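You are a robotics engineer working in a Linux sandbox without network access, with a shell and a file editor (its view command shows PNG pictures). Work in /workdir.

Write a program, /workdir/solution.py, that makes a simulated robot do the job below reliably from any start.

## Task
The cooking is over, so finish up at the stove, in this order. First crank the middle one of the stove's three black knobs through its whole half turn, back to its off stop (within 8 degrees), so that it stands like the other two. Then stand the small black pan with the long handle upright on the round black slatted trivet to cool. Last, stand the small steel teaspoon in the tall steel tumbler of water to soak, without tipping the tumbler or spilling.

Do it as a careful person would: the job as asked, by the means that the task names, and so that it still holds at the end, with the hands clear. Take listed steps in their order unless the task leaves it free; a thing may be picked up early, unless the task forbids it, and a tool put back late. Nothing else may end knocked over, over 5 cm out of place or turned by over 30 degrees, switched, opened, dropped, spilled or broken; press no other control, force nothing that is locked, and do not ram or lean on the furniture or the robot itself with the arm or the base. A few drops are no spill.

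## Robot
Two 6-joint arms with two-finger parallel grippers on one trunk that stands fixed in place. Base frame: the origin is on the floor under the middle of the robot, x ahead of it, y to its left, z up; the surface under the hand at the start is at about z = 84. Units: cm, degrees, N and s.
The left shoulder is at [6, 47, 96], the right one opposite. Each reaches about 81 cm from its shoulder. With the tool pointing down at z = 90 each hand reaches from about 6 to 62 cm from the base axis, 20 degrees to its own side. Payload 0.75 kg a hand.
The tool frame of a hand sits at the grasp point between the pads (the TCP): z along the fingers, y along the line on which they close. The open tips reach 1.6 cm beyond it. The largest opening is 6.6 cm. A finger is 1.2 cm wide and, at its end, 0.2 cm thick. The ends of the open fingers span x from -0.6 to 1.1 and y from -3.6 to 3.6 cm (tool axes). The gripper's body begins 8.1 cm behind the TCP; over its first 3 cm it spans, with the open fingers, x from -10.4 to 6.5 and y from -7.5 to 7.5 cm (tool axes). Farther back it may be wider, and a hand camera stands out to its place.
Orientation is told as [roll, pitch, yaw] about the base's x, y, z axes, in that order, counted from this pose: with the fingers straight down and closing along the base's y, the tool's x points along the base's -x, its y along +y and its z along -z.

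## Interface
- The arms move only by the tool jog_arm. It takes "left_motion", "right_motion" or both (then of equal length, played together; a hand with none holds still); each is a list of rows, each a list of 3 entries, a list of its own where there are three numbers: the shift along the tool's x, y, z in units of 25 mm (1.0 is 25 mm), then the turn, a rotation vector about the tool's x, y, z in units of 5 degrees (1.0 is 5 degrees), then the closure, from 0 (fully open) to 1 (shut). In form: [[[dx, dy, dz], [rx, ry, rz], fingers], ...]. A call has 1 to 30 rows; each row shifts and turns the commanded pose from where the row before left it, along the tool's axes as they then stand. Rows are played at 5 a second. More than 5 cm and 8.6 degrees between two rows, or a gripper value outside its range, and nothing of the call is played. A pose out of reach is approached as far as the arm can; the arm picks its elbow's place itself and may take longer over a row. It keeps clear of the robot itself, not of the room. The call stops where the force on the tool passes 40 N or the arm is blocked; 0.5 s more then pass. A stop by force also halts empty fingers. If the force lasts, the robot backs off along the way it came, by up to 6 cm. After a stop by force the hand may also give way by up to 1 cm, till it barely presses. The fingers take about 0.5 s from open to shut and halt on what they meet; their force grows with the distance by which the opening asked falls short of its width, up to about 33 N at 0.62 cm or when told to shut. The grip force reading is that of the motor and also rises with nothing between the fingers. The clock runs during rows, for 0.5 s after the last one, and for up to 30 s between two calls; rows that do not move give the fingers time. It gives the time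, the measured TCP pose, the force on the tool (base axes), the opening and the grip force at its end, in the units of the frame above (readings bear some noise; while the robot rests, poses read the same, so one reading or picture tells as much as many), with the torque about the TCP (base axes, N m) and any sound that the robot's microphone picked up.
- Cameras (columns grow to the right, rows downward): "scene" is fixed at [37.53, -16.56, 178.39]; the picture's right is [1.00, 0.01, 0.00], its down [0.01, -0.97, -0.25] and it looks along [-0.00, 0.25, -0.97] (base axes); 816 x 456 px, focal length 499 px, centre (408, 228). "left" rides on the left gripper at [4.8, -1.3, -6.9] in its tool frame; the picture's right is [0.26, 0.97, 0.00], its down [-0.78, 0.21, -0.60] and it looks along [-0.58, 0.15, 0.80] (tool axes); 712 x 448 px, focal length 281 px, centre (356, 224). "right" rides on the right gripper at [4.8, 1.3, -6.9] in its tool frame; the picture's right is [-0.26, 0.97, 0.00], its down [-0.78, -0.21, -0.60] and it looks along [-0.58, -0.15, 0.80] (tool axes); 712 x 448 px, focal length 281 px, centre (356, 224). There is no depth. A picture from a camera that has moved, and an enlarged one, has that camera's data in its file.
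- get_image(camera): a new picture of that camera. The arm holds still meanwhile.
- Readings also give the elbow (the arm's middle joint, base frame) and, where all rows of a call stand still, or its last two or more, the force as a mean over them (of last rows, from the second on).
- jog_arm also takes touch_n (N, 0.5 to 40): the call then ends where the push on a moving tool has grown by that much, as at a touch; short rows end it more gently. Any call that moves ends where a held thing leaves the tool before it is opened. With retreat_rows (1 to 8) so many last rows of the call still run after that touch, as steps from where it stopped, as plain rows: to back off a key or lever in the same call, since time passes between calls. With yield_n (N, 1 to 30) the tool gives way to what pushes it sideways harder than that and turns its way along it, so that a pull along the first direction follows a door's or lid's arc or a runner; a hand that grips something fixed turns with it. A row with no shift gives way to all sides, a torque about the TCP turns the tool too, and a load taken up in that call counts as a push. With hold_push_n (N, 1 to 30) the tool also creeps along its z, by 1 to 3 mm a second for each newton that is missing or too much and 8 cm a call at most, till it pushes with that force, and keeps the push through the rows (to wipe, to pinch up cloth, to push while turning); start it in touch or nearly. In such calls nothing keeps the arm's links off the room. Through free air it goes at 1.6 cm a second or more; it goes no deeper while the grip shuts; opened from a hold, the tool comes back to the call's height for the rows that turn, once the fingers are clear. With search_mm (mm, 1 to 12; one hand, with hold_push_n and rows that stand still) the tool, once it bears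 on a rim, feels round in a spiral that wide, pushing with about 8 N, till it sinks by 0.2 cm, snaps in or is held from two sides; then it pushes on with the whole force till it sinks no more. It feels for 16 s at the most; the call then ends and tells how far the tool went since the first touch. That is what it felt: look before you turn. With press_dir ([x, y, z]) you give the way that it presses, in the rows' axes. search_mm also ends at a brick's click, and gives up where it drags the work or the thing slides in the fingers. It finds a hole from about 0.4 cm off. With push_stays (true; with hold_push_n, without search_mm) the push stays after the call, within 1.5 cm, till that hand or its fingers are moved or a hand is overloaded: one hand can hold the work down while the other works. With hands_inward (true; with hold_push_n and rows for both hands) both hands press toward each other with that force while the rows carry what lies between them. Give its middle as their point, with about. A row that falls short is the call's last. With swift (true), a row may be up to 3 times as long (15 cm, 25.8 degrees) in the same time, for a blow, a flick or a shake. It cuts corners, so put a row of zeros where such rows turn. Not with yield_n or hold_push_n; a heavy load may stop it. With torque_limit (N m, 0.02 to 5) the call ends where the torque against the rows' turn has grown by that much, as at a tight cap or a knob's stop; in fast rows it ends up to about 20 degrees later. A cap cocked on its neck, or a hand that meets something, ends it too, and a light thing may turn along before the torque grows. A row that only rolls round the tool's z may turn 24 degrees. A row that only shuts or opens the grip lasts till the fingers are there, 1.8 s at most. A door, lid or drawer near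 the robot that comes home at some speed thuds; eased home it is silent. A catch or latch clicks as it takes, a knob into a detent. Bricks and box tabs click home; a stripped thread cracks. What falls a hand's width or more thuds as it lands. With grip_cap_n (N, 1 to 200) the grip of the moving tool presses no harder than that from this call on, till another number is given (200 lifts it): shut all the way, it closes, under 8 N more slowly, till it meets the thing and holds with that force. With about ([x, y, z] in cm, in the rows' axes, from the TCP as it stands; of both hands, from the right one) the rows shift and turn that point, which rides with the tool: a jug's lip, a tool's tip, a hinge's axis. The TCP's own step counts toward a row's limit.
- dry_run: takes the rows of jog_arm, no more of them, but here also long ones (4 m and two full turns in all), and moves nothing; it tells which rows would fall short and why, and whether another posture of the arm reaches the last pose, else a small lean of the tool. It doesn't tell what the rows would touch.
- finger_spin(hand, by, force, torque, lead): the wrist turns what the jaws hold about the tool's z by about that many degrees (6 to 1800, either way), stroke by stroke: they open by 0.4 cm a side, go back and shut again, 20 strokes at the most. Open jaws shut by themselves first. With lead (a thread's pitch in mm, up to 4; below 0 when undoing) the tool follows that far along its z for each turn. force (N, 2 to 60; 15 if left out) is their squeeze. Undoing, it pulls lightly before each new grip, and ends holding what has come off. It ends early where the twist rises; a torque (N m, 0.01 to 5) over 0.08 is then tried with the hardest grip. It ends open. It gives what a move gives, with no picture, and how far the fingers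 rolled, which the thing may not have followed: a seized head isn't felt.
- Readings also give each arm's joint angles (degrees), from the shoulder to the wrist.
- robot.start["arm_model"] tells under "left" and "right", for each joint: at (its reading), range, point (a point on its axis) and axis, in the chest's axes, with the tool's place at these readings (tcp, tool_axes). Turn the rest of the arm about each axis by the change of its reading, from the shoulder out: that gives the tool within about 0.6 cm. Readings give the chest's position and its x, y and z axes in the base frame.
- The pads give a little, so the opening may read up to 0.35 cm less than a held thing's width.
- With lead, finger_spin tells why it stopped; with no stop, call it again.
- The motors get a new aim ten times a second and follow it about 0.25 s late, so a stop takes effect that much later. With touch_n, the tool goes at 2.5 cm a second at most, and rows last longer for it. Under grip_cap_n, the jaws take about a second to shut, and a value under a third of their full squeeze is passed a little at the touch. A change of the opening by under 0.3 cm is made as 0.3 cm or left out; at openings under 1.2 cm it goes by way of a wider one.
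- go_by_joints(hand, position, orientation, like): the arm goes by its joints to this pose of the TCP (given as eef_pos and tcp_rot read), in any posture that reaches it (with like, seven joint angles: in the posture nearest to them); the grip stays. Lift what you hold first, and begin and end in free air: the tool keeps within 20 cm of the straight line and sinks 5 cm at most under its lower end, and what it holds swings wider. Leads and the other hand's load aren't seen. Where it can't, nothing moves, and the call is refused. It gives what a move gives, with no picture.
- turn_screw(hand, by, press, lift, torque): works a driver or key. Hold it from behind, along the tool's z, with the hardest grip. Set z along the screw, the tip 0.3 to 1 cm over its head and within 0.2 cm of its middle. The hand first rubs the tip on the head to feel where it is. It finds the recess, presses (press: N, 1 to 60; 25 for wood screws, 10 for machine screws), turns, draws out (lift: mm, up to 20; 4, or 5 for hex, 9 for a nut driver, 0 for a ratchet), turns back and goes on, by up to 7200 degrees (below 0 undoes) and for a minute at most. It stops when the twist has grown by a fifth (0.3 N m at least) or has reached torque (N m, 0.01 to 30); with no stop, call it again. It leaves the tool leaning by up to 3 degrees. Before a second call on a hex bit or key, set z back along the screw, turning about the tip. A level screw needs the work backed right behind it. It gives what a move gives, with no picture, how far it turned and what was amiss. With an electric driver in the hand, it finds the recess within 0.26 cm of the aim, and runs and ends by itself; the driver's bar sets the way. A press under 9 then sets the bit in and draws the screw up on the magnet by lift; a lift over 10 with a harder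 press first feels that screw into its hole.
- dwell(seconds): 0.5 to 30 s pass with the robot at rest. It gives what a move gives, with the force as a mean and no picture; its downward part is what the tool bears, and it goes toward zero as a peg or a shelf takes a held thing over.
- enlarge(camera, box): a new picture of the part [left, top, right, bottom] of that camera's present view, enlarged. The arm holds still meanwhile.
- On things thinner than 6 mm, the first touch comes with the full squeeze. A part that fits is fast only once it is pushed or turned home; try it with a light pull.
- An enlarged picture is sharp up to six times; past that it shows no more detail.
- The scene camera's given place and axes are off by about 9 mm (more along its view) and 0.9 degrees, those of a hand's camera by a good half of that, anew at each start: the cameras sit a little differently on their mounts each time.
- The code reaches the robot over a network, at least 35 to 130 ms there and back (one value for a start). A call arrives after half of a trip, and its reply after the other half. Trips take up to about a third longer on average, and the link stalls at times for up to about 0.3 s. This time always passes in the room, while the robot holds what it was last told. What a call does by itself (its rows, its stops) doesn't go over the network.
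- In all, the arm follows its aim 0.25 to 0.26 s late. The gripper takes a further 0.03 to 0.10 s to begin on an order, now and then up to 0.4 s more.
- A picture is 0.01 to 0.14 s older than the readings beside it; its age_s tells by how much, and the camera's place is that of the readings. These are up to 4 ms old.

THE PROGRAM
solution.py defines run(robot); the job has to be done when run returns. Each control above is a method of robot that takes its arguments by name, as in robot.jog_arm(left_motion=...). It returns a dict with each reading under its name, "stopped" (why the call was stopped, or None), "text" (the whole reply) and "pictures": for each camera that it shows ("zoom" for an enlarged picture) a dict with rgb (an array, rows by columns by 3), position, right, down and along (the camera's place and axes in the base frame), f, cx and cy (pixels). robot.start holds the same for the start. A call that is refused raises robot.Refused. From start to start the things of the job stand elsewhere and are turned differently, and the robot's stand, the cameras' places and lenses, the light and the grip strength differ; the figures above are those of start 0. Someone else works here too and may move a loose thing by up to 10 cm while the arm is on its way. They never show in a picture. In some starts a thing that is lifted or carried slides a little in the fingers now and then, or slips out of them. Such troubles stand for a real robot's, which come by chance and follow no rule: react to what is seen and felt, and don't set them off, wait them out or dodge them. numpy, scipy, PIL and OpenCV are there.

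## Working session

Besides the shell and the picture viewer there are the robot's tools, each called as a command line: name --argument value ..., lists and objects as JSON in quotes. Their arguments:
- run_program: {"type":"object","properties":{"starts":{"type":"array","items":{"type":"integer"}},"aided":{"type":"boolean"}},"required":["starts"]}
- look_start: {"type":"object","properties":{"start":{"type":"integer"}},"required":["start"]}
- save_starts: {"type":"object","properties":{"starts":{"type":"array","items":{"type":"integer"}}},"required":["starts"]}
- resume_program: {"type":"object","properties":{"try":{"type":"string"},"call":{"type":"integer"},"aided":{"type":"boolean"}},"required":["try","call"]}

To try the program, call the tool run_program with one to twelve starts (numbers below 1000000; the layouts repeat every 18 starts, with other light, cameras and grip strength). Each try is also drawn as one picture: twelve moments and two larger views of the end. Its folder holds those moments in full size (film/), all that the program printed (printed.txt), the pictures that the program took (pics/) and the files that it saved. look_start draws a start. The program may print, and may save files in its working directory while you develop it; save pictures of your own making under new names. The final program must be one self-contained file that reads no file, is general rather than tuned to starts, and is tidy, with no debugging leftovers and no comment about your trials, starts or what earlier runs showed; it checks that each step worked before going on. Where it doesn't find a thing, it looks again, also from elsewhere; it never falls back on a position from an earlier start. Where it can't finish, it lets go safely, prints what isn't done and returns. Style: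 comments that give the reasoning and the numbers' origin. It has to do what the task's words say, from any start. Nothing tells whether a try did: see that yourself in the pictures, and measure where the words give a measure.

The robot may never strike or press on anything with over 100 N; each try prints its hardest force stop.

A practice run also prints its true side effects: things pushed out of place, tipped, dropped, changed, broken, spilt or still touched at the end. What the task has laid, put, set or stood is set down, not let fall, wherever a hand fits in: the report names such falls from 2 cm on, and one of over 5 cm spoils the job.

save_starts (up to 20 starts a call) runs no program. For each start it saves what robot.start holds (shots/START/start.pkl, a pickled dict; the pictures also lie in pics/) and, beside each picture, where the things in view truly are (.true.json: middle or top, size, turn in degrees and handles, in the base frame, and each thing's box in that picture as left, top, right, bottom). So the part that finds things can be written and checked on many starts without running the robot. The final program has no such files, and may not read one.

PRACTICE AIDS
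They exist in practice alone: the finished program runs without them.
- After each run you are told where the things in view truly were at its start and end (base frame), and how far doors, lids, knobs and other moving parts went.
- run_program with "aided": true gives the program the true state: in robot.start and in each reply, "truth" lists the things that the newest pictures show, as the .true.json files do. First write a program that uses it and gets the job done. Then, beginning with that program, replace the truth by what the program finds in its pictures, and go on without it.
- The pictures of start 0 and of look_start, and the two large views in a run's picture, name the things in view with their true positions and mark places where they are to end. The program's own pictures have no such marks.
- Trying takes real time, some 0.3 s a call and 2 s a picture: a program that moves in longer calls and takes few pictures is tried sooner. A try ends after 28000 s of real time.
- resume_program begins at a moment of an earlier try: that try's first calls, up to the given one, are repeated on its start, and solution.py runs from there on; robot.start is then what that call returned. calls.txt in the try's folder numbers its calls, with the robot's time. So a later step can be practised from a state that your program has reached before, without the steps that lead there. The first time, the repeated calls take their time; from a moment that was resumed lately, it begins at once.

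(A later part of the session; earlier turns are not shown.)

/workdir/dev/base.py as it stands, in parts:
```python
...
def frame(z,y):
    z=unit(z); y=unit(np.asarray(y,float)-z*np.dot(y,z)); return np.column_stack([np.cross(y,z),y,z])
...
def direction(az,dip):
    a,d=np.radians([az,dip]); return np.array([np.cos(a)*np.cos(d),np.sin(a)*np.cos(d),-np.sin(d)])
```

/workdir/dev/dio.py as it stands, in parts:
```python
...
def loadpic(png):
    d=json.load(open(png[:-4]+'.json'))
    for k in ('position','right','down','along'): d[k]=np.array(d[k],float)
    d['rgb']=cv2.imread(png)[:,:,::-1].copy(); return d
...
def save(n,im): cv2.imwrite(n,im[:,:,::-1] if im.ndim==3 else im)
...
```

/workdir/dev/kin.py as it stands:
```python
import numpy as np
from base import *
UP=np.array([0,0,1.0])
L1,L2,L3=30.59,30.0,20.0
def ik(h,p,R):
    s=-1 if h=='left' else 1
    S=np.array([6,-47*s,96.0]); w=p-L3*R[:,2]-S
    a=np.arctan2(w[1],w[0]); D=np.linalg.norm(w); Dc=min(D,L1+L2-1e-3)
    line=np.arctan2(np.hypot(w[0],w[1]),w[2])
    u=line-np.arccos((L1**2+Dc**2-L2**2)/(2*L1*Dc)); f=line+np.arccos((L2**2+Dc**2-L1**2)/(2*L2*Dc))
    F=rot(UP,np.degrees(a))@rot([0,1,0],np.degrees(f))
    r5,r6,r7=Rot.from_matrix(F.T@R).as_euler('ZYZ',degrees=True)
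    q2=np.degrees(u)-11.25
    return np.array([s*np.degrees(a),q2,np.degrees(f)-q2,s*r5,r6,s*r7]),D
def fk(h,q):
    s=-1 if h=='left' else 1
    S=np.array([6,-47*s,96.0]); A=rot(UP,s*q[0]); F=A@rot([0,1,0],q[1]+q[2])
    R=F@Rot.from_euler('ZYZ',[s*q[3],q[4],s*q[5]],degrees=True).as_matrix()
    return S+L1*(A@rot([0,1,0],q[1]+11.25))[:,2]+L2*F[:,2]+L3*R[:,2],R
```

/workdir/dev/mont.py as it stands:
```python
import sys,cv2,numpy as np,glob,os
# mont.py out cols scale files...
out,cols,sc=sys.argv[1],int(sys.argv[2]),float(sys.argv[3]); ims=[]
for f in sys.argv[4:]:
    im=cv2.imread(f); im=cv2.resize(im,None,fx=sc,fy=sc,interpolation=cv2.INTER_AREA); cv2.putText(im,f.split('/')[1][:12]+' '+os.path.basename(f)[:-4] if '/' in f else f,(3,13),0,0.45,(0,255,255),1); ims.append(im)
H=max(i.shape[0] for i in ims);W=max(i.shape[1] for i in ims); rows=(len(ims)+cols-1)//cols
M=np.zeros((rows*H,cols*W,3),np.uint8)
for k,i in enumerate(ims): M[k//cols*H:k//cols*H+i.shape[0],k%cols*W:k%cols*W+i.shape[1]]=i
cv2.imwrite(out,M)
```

View /workdir/tmp/m.png

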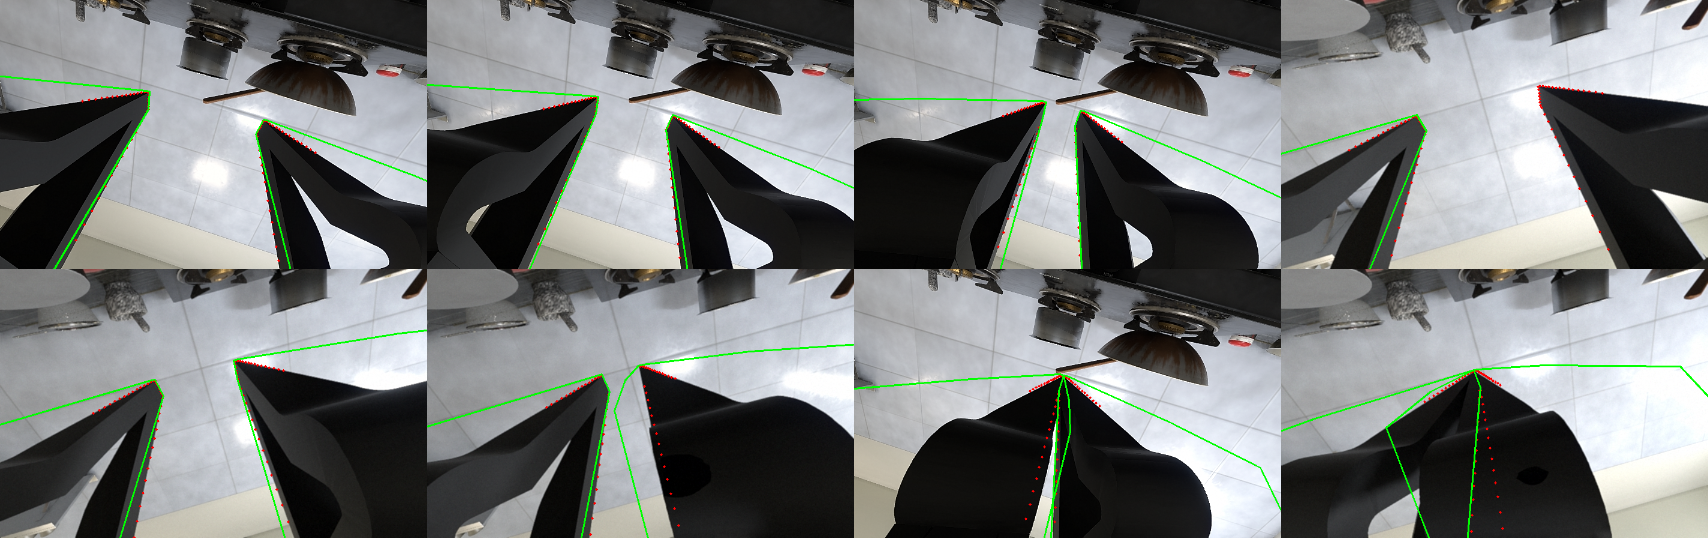

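View /workdir/tmp/m2.png

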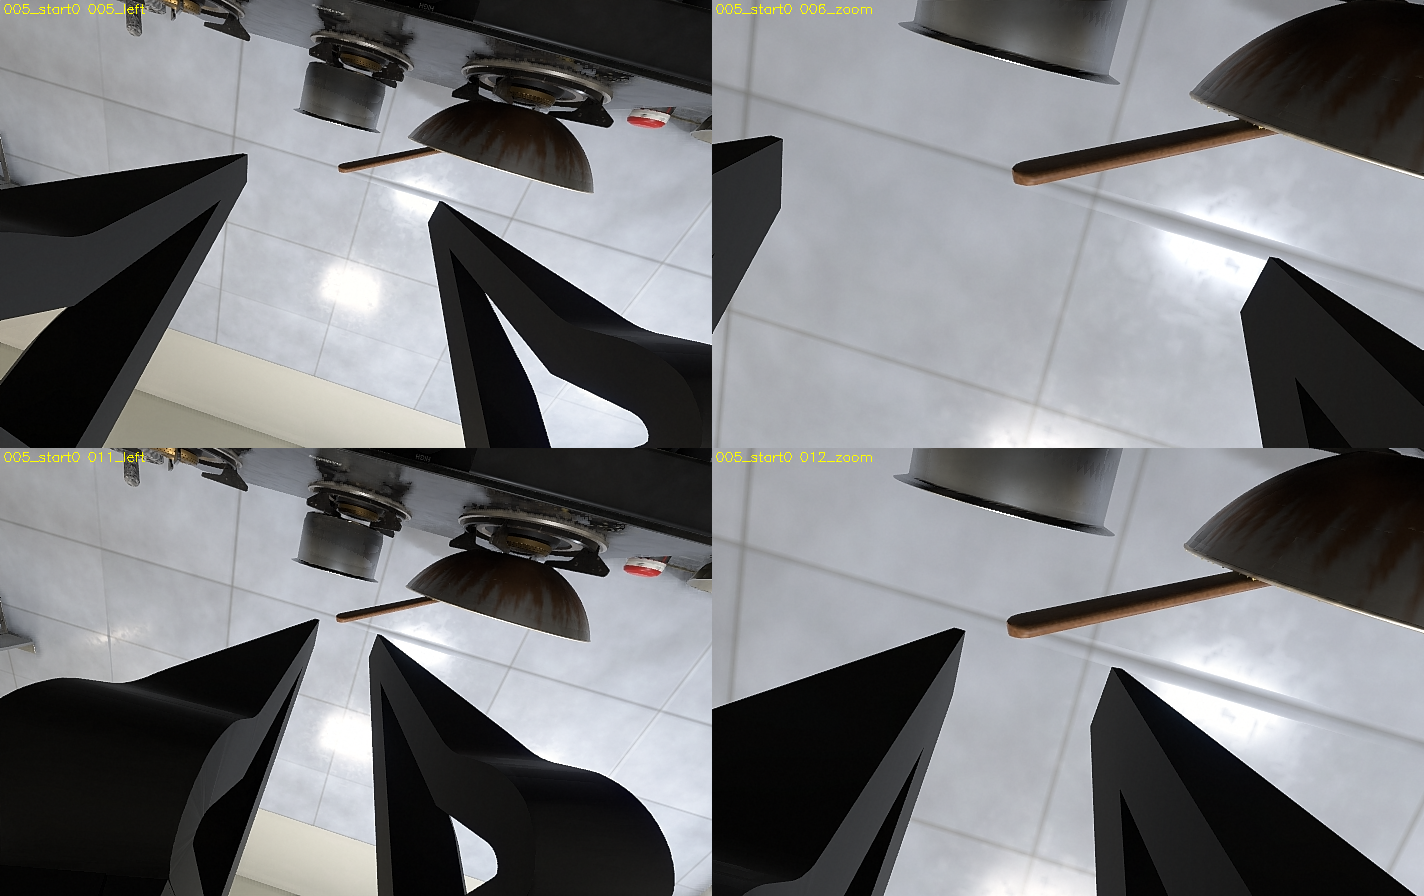

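```bash
cd /workdir
mkdir -p src && cat > tmp/reg.py <<'E'
import sys,time; sys.path.insert(0,'dev')
from dio import *; from base import *
from scipy.ndimage import map_coordinates
np.set_printoptions(precision=2,suppress=True,linewidth=200)
RES=0.125; BOX=(24,74,-40,55)
MOUNT={'left':(np.array([4.78,-1.3,-6.93]),np.array([[.256,-.776,-.577],[.967,.205,.153],[0,-.597,.802]])),'right':(np.array([4.8,1.3,-6.89]),np.array([[-.256,-.776,-.577],[.967,-.205,-.153],[0,-.597,.802]]))}
class View:
    def __init__(s,pic):
        s.grey=np.log(pic['rgb'].astype(np.float32).mean(2)+8); s.C=np.array(pic['position'],float); s.M=np.column_stack([pic['right'],pic['down'],pic['along']]); s.f=pic['f']; s.c=np.array([pic['cx'],pic['cy']])-.5; s.clear=np.ones(s.grey.shape,np.float32)
    def pixels(s,P):
        q=(P-s.C)@s.M; return s.c+s.f*q[...,:2]/np.maximum(q[...,2:],1e-3)
    def sample(s,P):
        uv=s.pixels(P).astype(np.float32).clip(-1e4,1e4)
        return cv2.remap(s.grey,uv,None,cv2.INTER_LINEAR),cv2.remap(s.clear,uv,None,cv2.INTER_LINEAR)>0.99
def grid(box,z,res):
    X,Y=np.meshgrid(np.arange(box[0],box[1],res),np.arange(box[2],box[3],res),indexing='ij'); return np.stack([X,Y,X*0+z],-1)
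G=grid(BOX,84,RES)
def blur(a,s): return cv2.GaussianBlur(a,(0,0),s)
def grain(g,ok,fine=0.9):
    w=ok.astype(np.float32); mb=lambda a,s:blur(a*w,s)/(blur(w,s)+1e-4)
    b=mb(g,fine)-mb(g,4); return np.tanh(b/np.sqrt(mb(b*b,8)+0.02**2)/1.5)*w
def fingers(v,h,gap,corr):
    for s in (-1,1):
        P=np.array([[.65,-.1,1.75],[.65,.3,1.75],[-.65,-.1,1.75],[1.5,2.0,-2.2],[2.4,.5,-3.8],[2.4,2.3,-3.8],[2.5,.5,-5],[2.5,3.2,-5],[-3.5,.5,-6.9],[-3.5,3.2,-6.9]])
        P[:,1]=s*(P[:,1]+gap/2); q=(P-MOUNT[h][0]-corr)@MOUNT[h][1]; uv=v.c+v.f*q[:,:2]/q[:,2:]
        cv2.fillConvexPoly(v.clear,cv2.convexHull(uv.astype(np.int32)),0)
def register(v,MAP,pivot,sp,sr,dbg=None):
    rng=np.random.default_rng(0); tot=np.zeros(6); S=np.r_[[sp]*3,[np.radians(sr)]*3]; C0,M0=v.C.copy(),v.M.copy()
    for shrink in (1,.3,.1):
        g,ok=v.sample(G); d=G-v.C; rng_=np.linalg.norm(d,axis=-1); ok&=(rng_<45)&(-d[...,2]/rng_>0.25)&(g<5.45)
        H=grain(g,ok,1.3 if shrink==1 else 0.9); n=int(np.ceil((2*sp+2*np.radians(sr)*25)*shrink/RES))+2; k=14
        Mp=np.pad(MAP,n); pts=[];surf=[]
        for i in range(k,H.shape[0]-k,k):
            for j in range(k,H.shape[1]-k,k):
                if ok[i-k:i+k+1,j-k:j+k+1].mean()>0.6:
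                    T=H[i-k:i+k+1,j-k:j+k+1]; W=Mp[i-k:i+k+1+2*n,j-k:j+k+1+2*n]
                    c=cv2.matchTemplate(W,T,cv2.TM_CCORR)/np.sqrt((T*T).sum()*cv2.matchTemplate(W*W,np.ones_like(T),cv2.TM_CCORR).clip(20)+1e-3)
                    surf.append(np.maximum(c,0)**2); pts.append(G[i,j])
        if len(pts)<6: return None
        pts=np.array(pts); surf=np.array(surf); ray=(pts-v.C)@v.M; idx=np.arange(len(pts))
        def score(X,sf):
            R=Rot.from_rotvec(X[:,3:]).as_matrix(); C=pivot+X[:,:3]+R@(C0-pivot); D=ray@(R@M0).transpose(0,2,1)
            P=C[:,None,:2]+D[...,:2]*((84-C[:,None,2])/np.minimum(D[...,2],-1e-3))[...,None]; o=(P-pts[:,:2])/RES+n
            return map_coordinates(sf,[np.broadcast_to(idx,o.shape[:2]),o[...,0],o[...,1]],order=1).sum(1)-0.05*((X/S)**2).sum(1)
        mean=tot; cov=np.diag((S*shrink)**2)
        for it in range(14):
            s=n/12*0.7**it; sf=np.array([blur(a,s) for a in surf]) if s>0.5 else surf
            X=rng.multivariate_normal(mean,cov,1500 if shrink==1 else 500); sc=score(X,sf); E=X[np.argsort(-sc)[:len(X)//15]]
            mean=E.mean(0); cov=0.8*np.cov(E.T)+0.2*cov
        tot=mean; R=Rot.from_rotvec(tot[3:]).as_matrix(); v.C=pivot+tot[:3]+R@(C0-pivot); v.M=R@M0
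    if dbg:
        g,ok=v.sample(G); H=grain(g,ok); save(dbg,np.clip(128+110*np.stack([H,MAP,H],-1),0,255).astype(np.uint8))
    return tot[:3],np.degrees(tot[3:]),len(pts),score(tot[None],surf)[0]
def makemap(tiles):
    g=np.zeros(G.shape[:2],np.float32); w=g.copy()
    for t in tiles:
        a,ok=View(t).sample(G); g+=a*ok; w+=ok
    g/=np.maximum(w,1); return grain(g,(w>0)&(g<5.45))
if __name__=='__main__':
    D='runs/006_start3/pics/'
    MAP=makemap([loadpic(D+'00%d_zoom.png'%i) for i in (4,5,6,7)])
    for n,gap in ((0,6.6),(20,6.6),(22,6.6),(24,6.6),(28,6.6),(32,6.6),(38,6.6),(40,1.4),(44,1.4),(47,1.4),(49,1.4),(58,4.6),(60,4.6),(66,3.3),(69,3.3),(75,3.3),(83,0),(85,0),(92,0),(95,0),(100,0),(102,0),(105,2.6),(107,2.6)):
        v=View(loadpic(D+'%03d_left.png'%n)); fingers(v,'left',gap,np.zeros(3)); v.clear=cv2.erode(v.clear,np.ones((15,15)))
        Rt=v.M@MOUNT['left'][1].T; tcp=v.C-Rt@MOUNT['left'][0]; t=time.time()
        r=register(v,MAP,tcp,1.5,3,'tmp/reg%03d.png'%n)
        print(n,tcp,Rt[:,2],r and (r[0],r[1],Rt.T@r[1],r[2],round(r[3],1)),round(time.time()-t,1))
E
python3 tmp/reg.py | sed 's/array//g'
```

```text
0 [ 31.74  15.86 108.06] [-0.01  0.01 -1.  ] (([-1.2 ,  1.17,  0.13]), ([-1.97,  1.42,  1.88]), ([ 1.98,  1.44, -1.86]), 368, np.float64(85.1)) 1.7
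20 [58.4  12.44 98.13] [ 0.81 -0.14 -0.58] (([-0.26,  1.42, -0.42]), ([-3.75,  1.31,  1.67]), ([ 0.82,  0.73, -4.16]), 78, np.float64(57.0)) 0.4
22 [63.5  12.42 93.05] [ 0.87 -0.15 -0.48] (([-0.16,  1.69, -0.39]), ([-4.17,  1.28,  1.24]), ([ 0.92,  0.63, -4.39]), 44, np.float64(30.2)) 0.3
24 [67.57 12.25 89.98] [ 0.87 -0.15 -0.48] (([-0.  ,  1.64, -0.36]), ([-4.25,  1.92,  1.11]), ([ 1.06,  1.26, -4.5 ]), 32, np.float64(19.6)) 0.3
28 [ 42.09  -3.75 103.23] [ 0.33 -0.31 -0.89] (([-0.72,  1.11,  0.09]), ([-1.86,  2.03,  1.6 ]), ([-1.28,  1.17, -2.67]), 443, np.float64(187.9)) 1.9
32 [40.33 -5.5  93.32] [ 0.33 -0.31 -0.89] (([-0.65,  1.26, -0.05]), ([-1.8 ,  2.22,  2.37]), ([-1.22,  0.85, -3.41]), 251, np.float64(71.4)) 1.2
38 [42.09 -7.04 88.86] [ 0.33 -0.31 -0.89] (([-0.62,  1.02,  0.13]), ([1.27, 2.45, 2.94]), ([-1.62, -2.21, -2.95]), 144, np.float64(37.5)) 0.7
40 [42.14 -7.15 88.84] [ 0.33 -0.31 -0.89] (([-0.6 ,  1.25, -0.08]), ([-1.81,  2.17,  2.38]), ([-1.19,  0.88, -3.38]), 99, np.float64(35.6)) 0.6
44 [42.01 -5.48 89.11] [ 0.3  -0.27 -0.91] (([-0.62,  1.23, -0.1 ]), ([-1.74,  2.11,  2.53]), ([-1.24,  0.87, -3.41]), 91, np.float64(38.6)) 0.5
47 [40.1   3.29 90.51] [ 0.31 -0.29 -0.91] (([-0.53,  1.38, -0.06]), ([-1.69,  1.84,  2.98]), ([-0.79,  0.65, -3.75]), 128, np.float64(61.3)) 0.6
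49 [38.2  16.23 91.55] [ 0.31 -0.3  -0.9 ] (([-0.35,  1.59,  0.09]), ([-2.13,  1.51,  3.29]), ([-0.27,  0.93, -4.09]), 150, np.float64(56.3)) 0.7
58 [38.47 16.36 90.44] [ 0.34 -0.32 -0.89] (([-0.27,  1.61,  0.14]), ([-1.72,  1.64,  3.56]), ([-0.3 ,  0.34, -4.25]), 157, np.float64(34.9)) 0.8
60 [36.16 18.61 95.43] [ 0.32 -0.3  -0.9 ] (([-0.41,  1.49,  0.2 ]), ([-1.98,  1.76,  3.33]), ([-0.53,  0.75, -4.16]), 269, np.float64(70.1)) 1.3
66 [50.92  5.01 99.7 ] [ 0.21 -0.56 -0.8 ] (([-0.8 ,  1.3 ,  0.24]), ([-3.06,  2.87,  1.69]), ([ 1.65, -2.19, -3.59]), 338, np.float64(197.2)) 1.6
69 [55.2   0.95 89.65] [ 0.2  -0.56 -0.81] (([-0.67,  1.35,  0.11]), ([-3.04,  2.93,  1.79]), ([ 1.65, -2.16, -3.69]), 152, np.float64(78.4)) 0.7
75 [55.62 -3.34 87.83] [ 0.21 -0.56 -0.8 ] (([-0.72,  1.17,  0.16]), ([-2.89,  3.13,  1.31]), ([ 2.06, -2.01, -3.4 ]), 103, np.float64(42.5)) 0.5
83 [55.71 -3.57 85.78] [ 0.21 -0.56 -0.8 ] (([-0.76,  1.29,  0.1 ]), ([-2.67,  3.25,  1.75]), ([ 1.89, -1.73, -3.77]), 53, np.float64(17.4)) 0.3
85 [54.37 -2.41 85.98] [ 0.18 -0.53 -0.83] (([-0.74,  1.3 ,  0.1 ]), ([-2.62,  3.13,  1.9 ]), ([ 1.84, -1.75, -3.71]), 60, np.float64(26.8)) 0.4
92 [ 38.64   3.54 104.97] [ 0.64 -0.64 -0.42] (([-0.21,  2.02,  0.04]), ([-2.35,  3.48,  1.9 ]), ([-0.01, -0.82, -4.54]), 252, np.float64(147.1)) 1.2
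95 [ 42.56 -15.65 107.43] [ 0.65 -0.64 -0.4 ] (([-0.53,  1.48, -0.3 ]), ([-2.33,  3.1 ,  0.7 ]), ([-0.9 , -0.56, -3.8 ]), 173, np.float64(119.7)) 0.7
100 [ 42.57 -15.71 101.82] [ 0.65 -0.64 -0.4 ] (([-0.28,  1.51, -0.06]), ([-2.09,  3.64,  1.3 ]), ([-0.42, -1.12, -4.23]), 237, np.float64(155.6)) 1.0
102 [ 42.58 -15.76  97.  ] [ 0.65 -0.65 -0.39] (([-0.23,  1.57, -0.22]), ([-2.03,  3.49,  1.6 ]), ([-0.07, -1.06, -4.21]), 282, np.float64(161.7)) 1.2
105 [ 42.46 -15.74  96.65] [ 0.65 -0.65 -0.4 ] (([-0.21,  1.6 , -0.07]), ([-1.98,  3.75,  1.67]), ([-0.09, -1.26, -4.38]), 279, np.float64(156.6)) 1.2
107 [ 40.15 -13.36  98.55] [ 0.64 -0.64 -0.43] (([-0.3 ,  1.63, -0.04]), ([-1.94,  3.64,  1.78]), ([-0.11, -1.22, -4.32]), 324, np.float64(158.6)) 1.4
```

```bash
cd /workdir
python3 dev/mont.py tmp/m.png 2 1.0 runs/006_start3/pics/{020,022}_left.png runs/003_start17/pics/{013_left,014_zoom}.png runs/004_start14/pics/{004,010}_left.png
cat > tmp/k.py <<'E'
import sys; sys.path.insert(0,'dev')
from kin import *
np.set_printoptions(precision=0,suppress=True,linewidth=200)
for k in ([70.8,12.4,88.9],[70.8,17.4,88.9],[75.8,17.4,88.9]):
  print(k)
  for az in (0,-8,-16,-24):
    print(az,' | '.join('%d: %s %.1f'%(dip,*(lambda r:(r[0][2:],r[1]))(ik('left',np.array(k),frame(direction(az,dip),np.cross(UP,direction(az,dip)))))) for dip in (22,26,30,35)))
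E
python3 tmp/k.py
```

```text
[70.8, 12.4, 88.9]
0 22: [ 46. -76.  35.  89.] 57.8 | 26: [ 43. -66.  36.  79.] 58.2 | 30: [ 39. -55.  38.  68.] 58.8 | 35: [ 31. -43.  44.  57.] 59.7
-8 22: [ 54. -83.  25.  93.] 56.4 | 26: [ 51. -68.  25.  78.] 56.9 | 30: [ 48. -54.  28.  64.] 57.6 | 35: [ 41. -40.  34.  50.] 58.5
-16 22: [ 59. -93.  15.  99.] 55.5 | 26: [ 56. -68.  15.  74.] 56.0 | 30: [ 52. -47.  19.  53.] 56.7 | 35: [ 47. -30.  26.  37.] 57.7
-24 22: [  61. -117.    6.  119.] 55.0 | 26: [ 58. -50.   6.  52.] 55.6 | 30: [ 55. -23.  12.  25.] 56.3 | 35: [ 49. -12.  21.  15.] 57.3
[70.8, 17.4, 88.9]
0 22: [ 61. -89.  30. 102.] 54.9 | 26: [ 59. -76.  30.  90.] 55.4 | 30: [ 56. -64.  31.  78.] 56.0 | 35: [ 51. -50.  34.  64.] 56.9
-8 22: [  66. -100.   21.  110.] 53.7 | 26: [ 64. -82.  20.  92.] 54.3 | 30: [ 61. -64.  21.  73.] 54.9 | 35: [ 57. -45.  25.  54.] 55.9
-16 22: [  69. -121.   12.  126.] 53.0 | 26: [ 67. -90.  10.  95.] 53.6 | 30: [ 64. -55.  12.  60.] 54.3 | 35: [ 60. -31.  18.  36.] 55.3
-24 22: [  70. -175.    7.  175.] 52.7 | 26: [  68. -144.    1.  145.] 53.3 | 30: [65. -6.  6.  7.] 54.0 | 35: [61. -2. 15.  3.] 55.0
[75.8, 17.4, 88.9]
0 22: [ 36. -67.  30.  76.] 59.2 | 26: [ 31. -54.  33.  63.] 59.7 | 30: [ 22. -43.  39.  51.] 60.3 | 35: [ 12. -33.  47.  41.] 61.2
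-8 22: [ 44. -70.  19.  76.] 58.1 | 26: [ 40. -52.  22.  58.] 58.7 | 30: [ 35. -38.  28.  45.] 59.3 | 35: [ 22. -26.  38.  32.] 60.3
-16 22: [ 48. -65.   9.  69.] 57.5 | 26: [ 45. -37.  14.  40.] 58.0 | 30: [ 40. -23.  20.  26.] 58.7 | 35: [ 30. -14.  31.  18.] 59.7
-24 22: [ 49.  22.   3. -22.] 57.3 | 26: [46.  7. 10. -7.] 57.9 | 30: [41.  4. 18. -4.] 58.6 | 35: [32.  2. 29. -3.] 59.6
```

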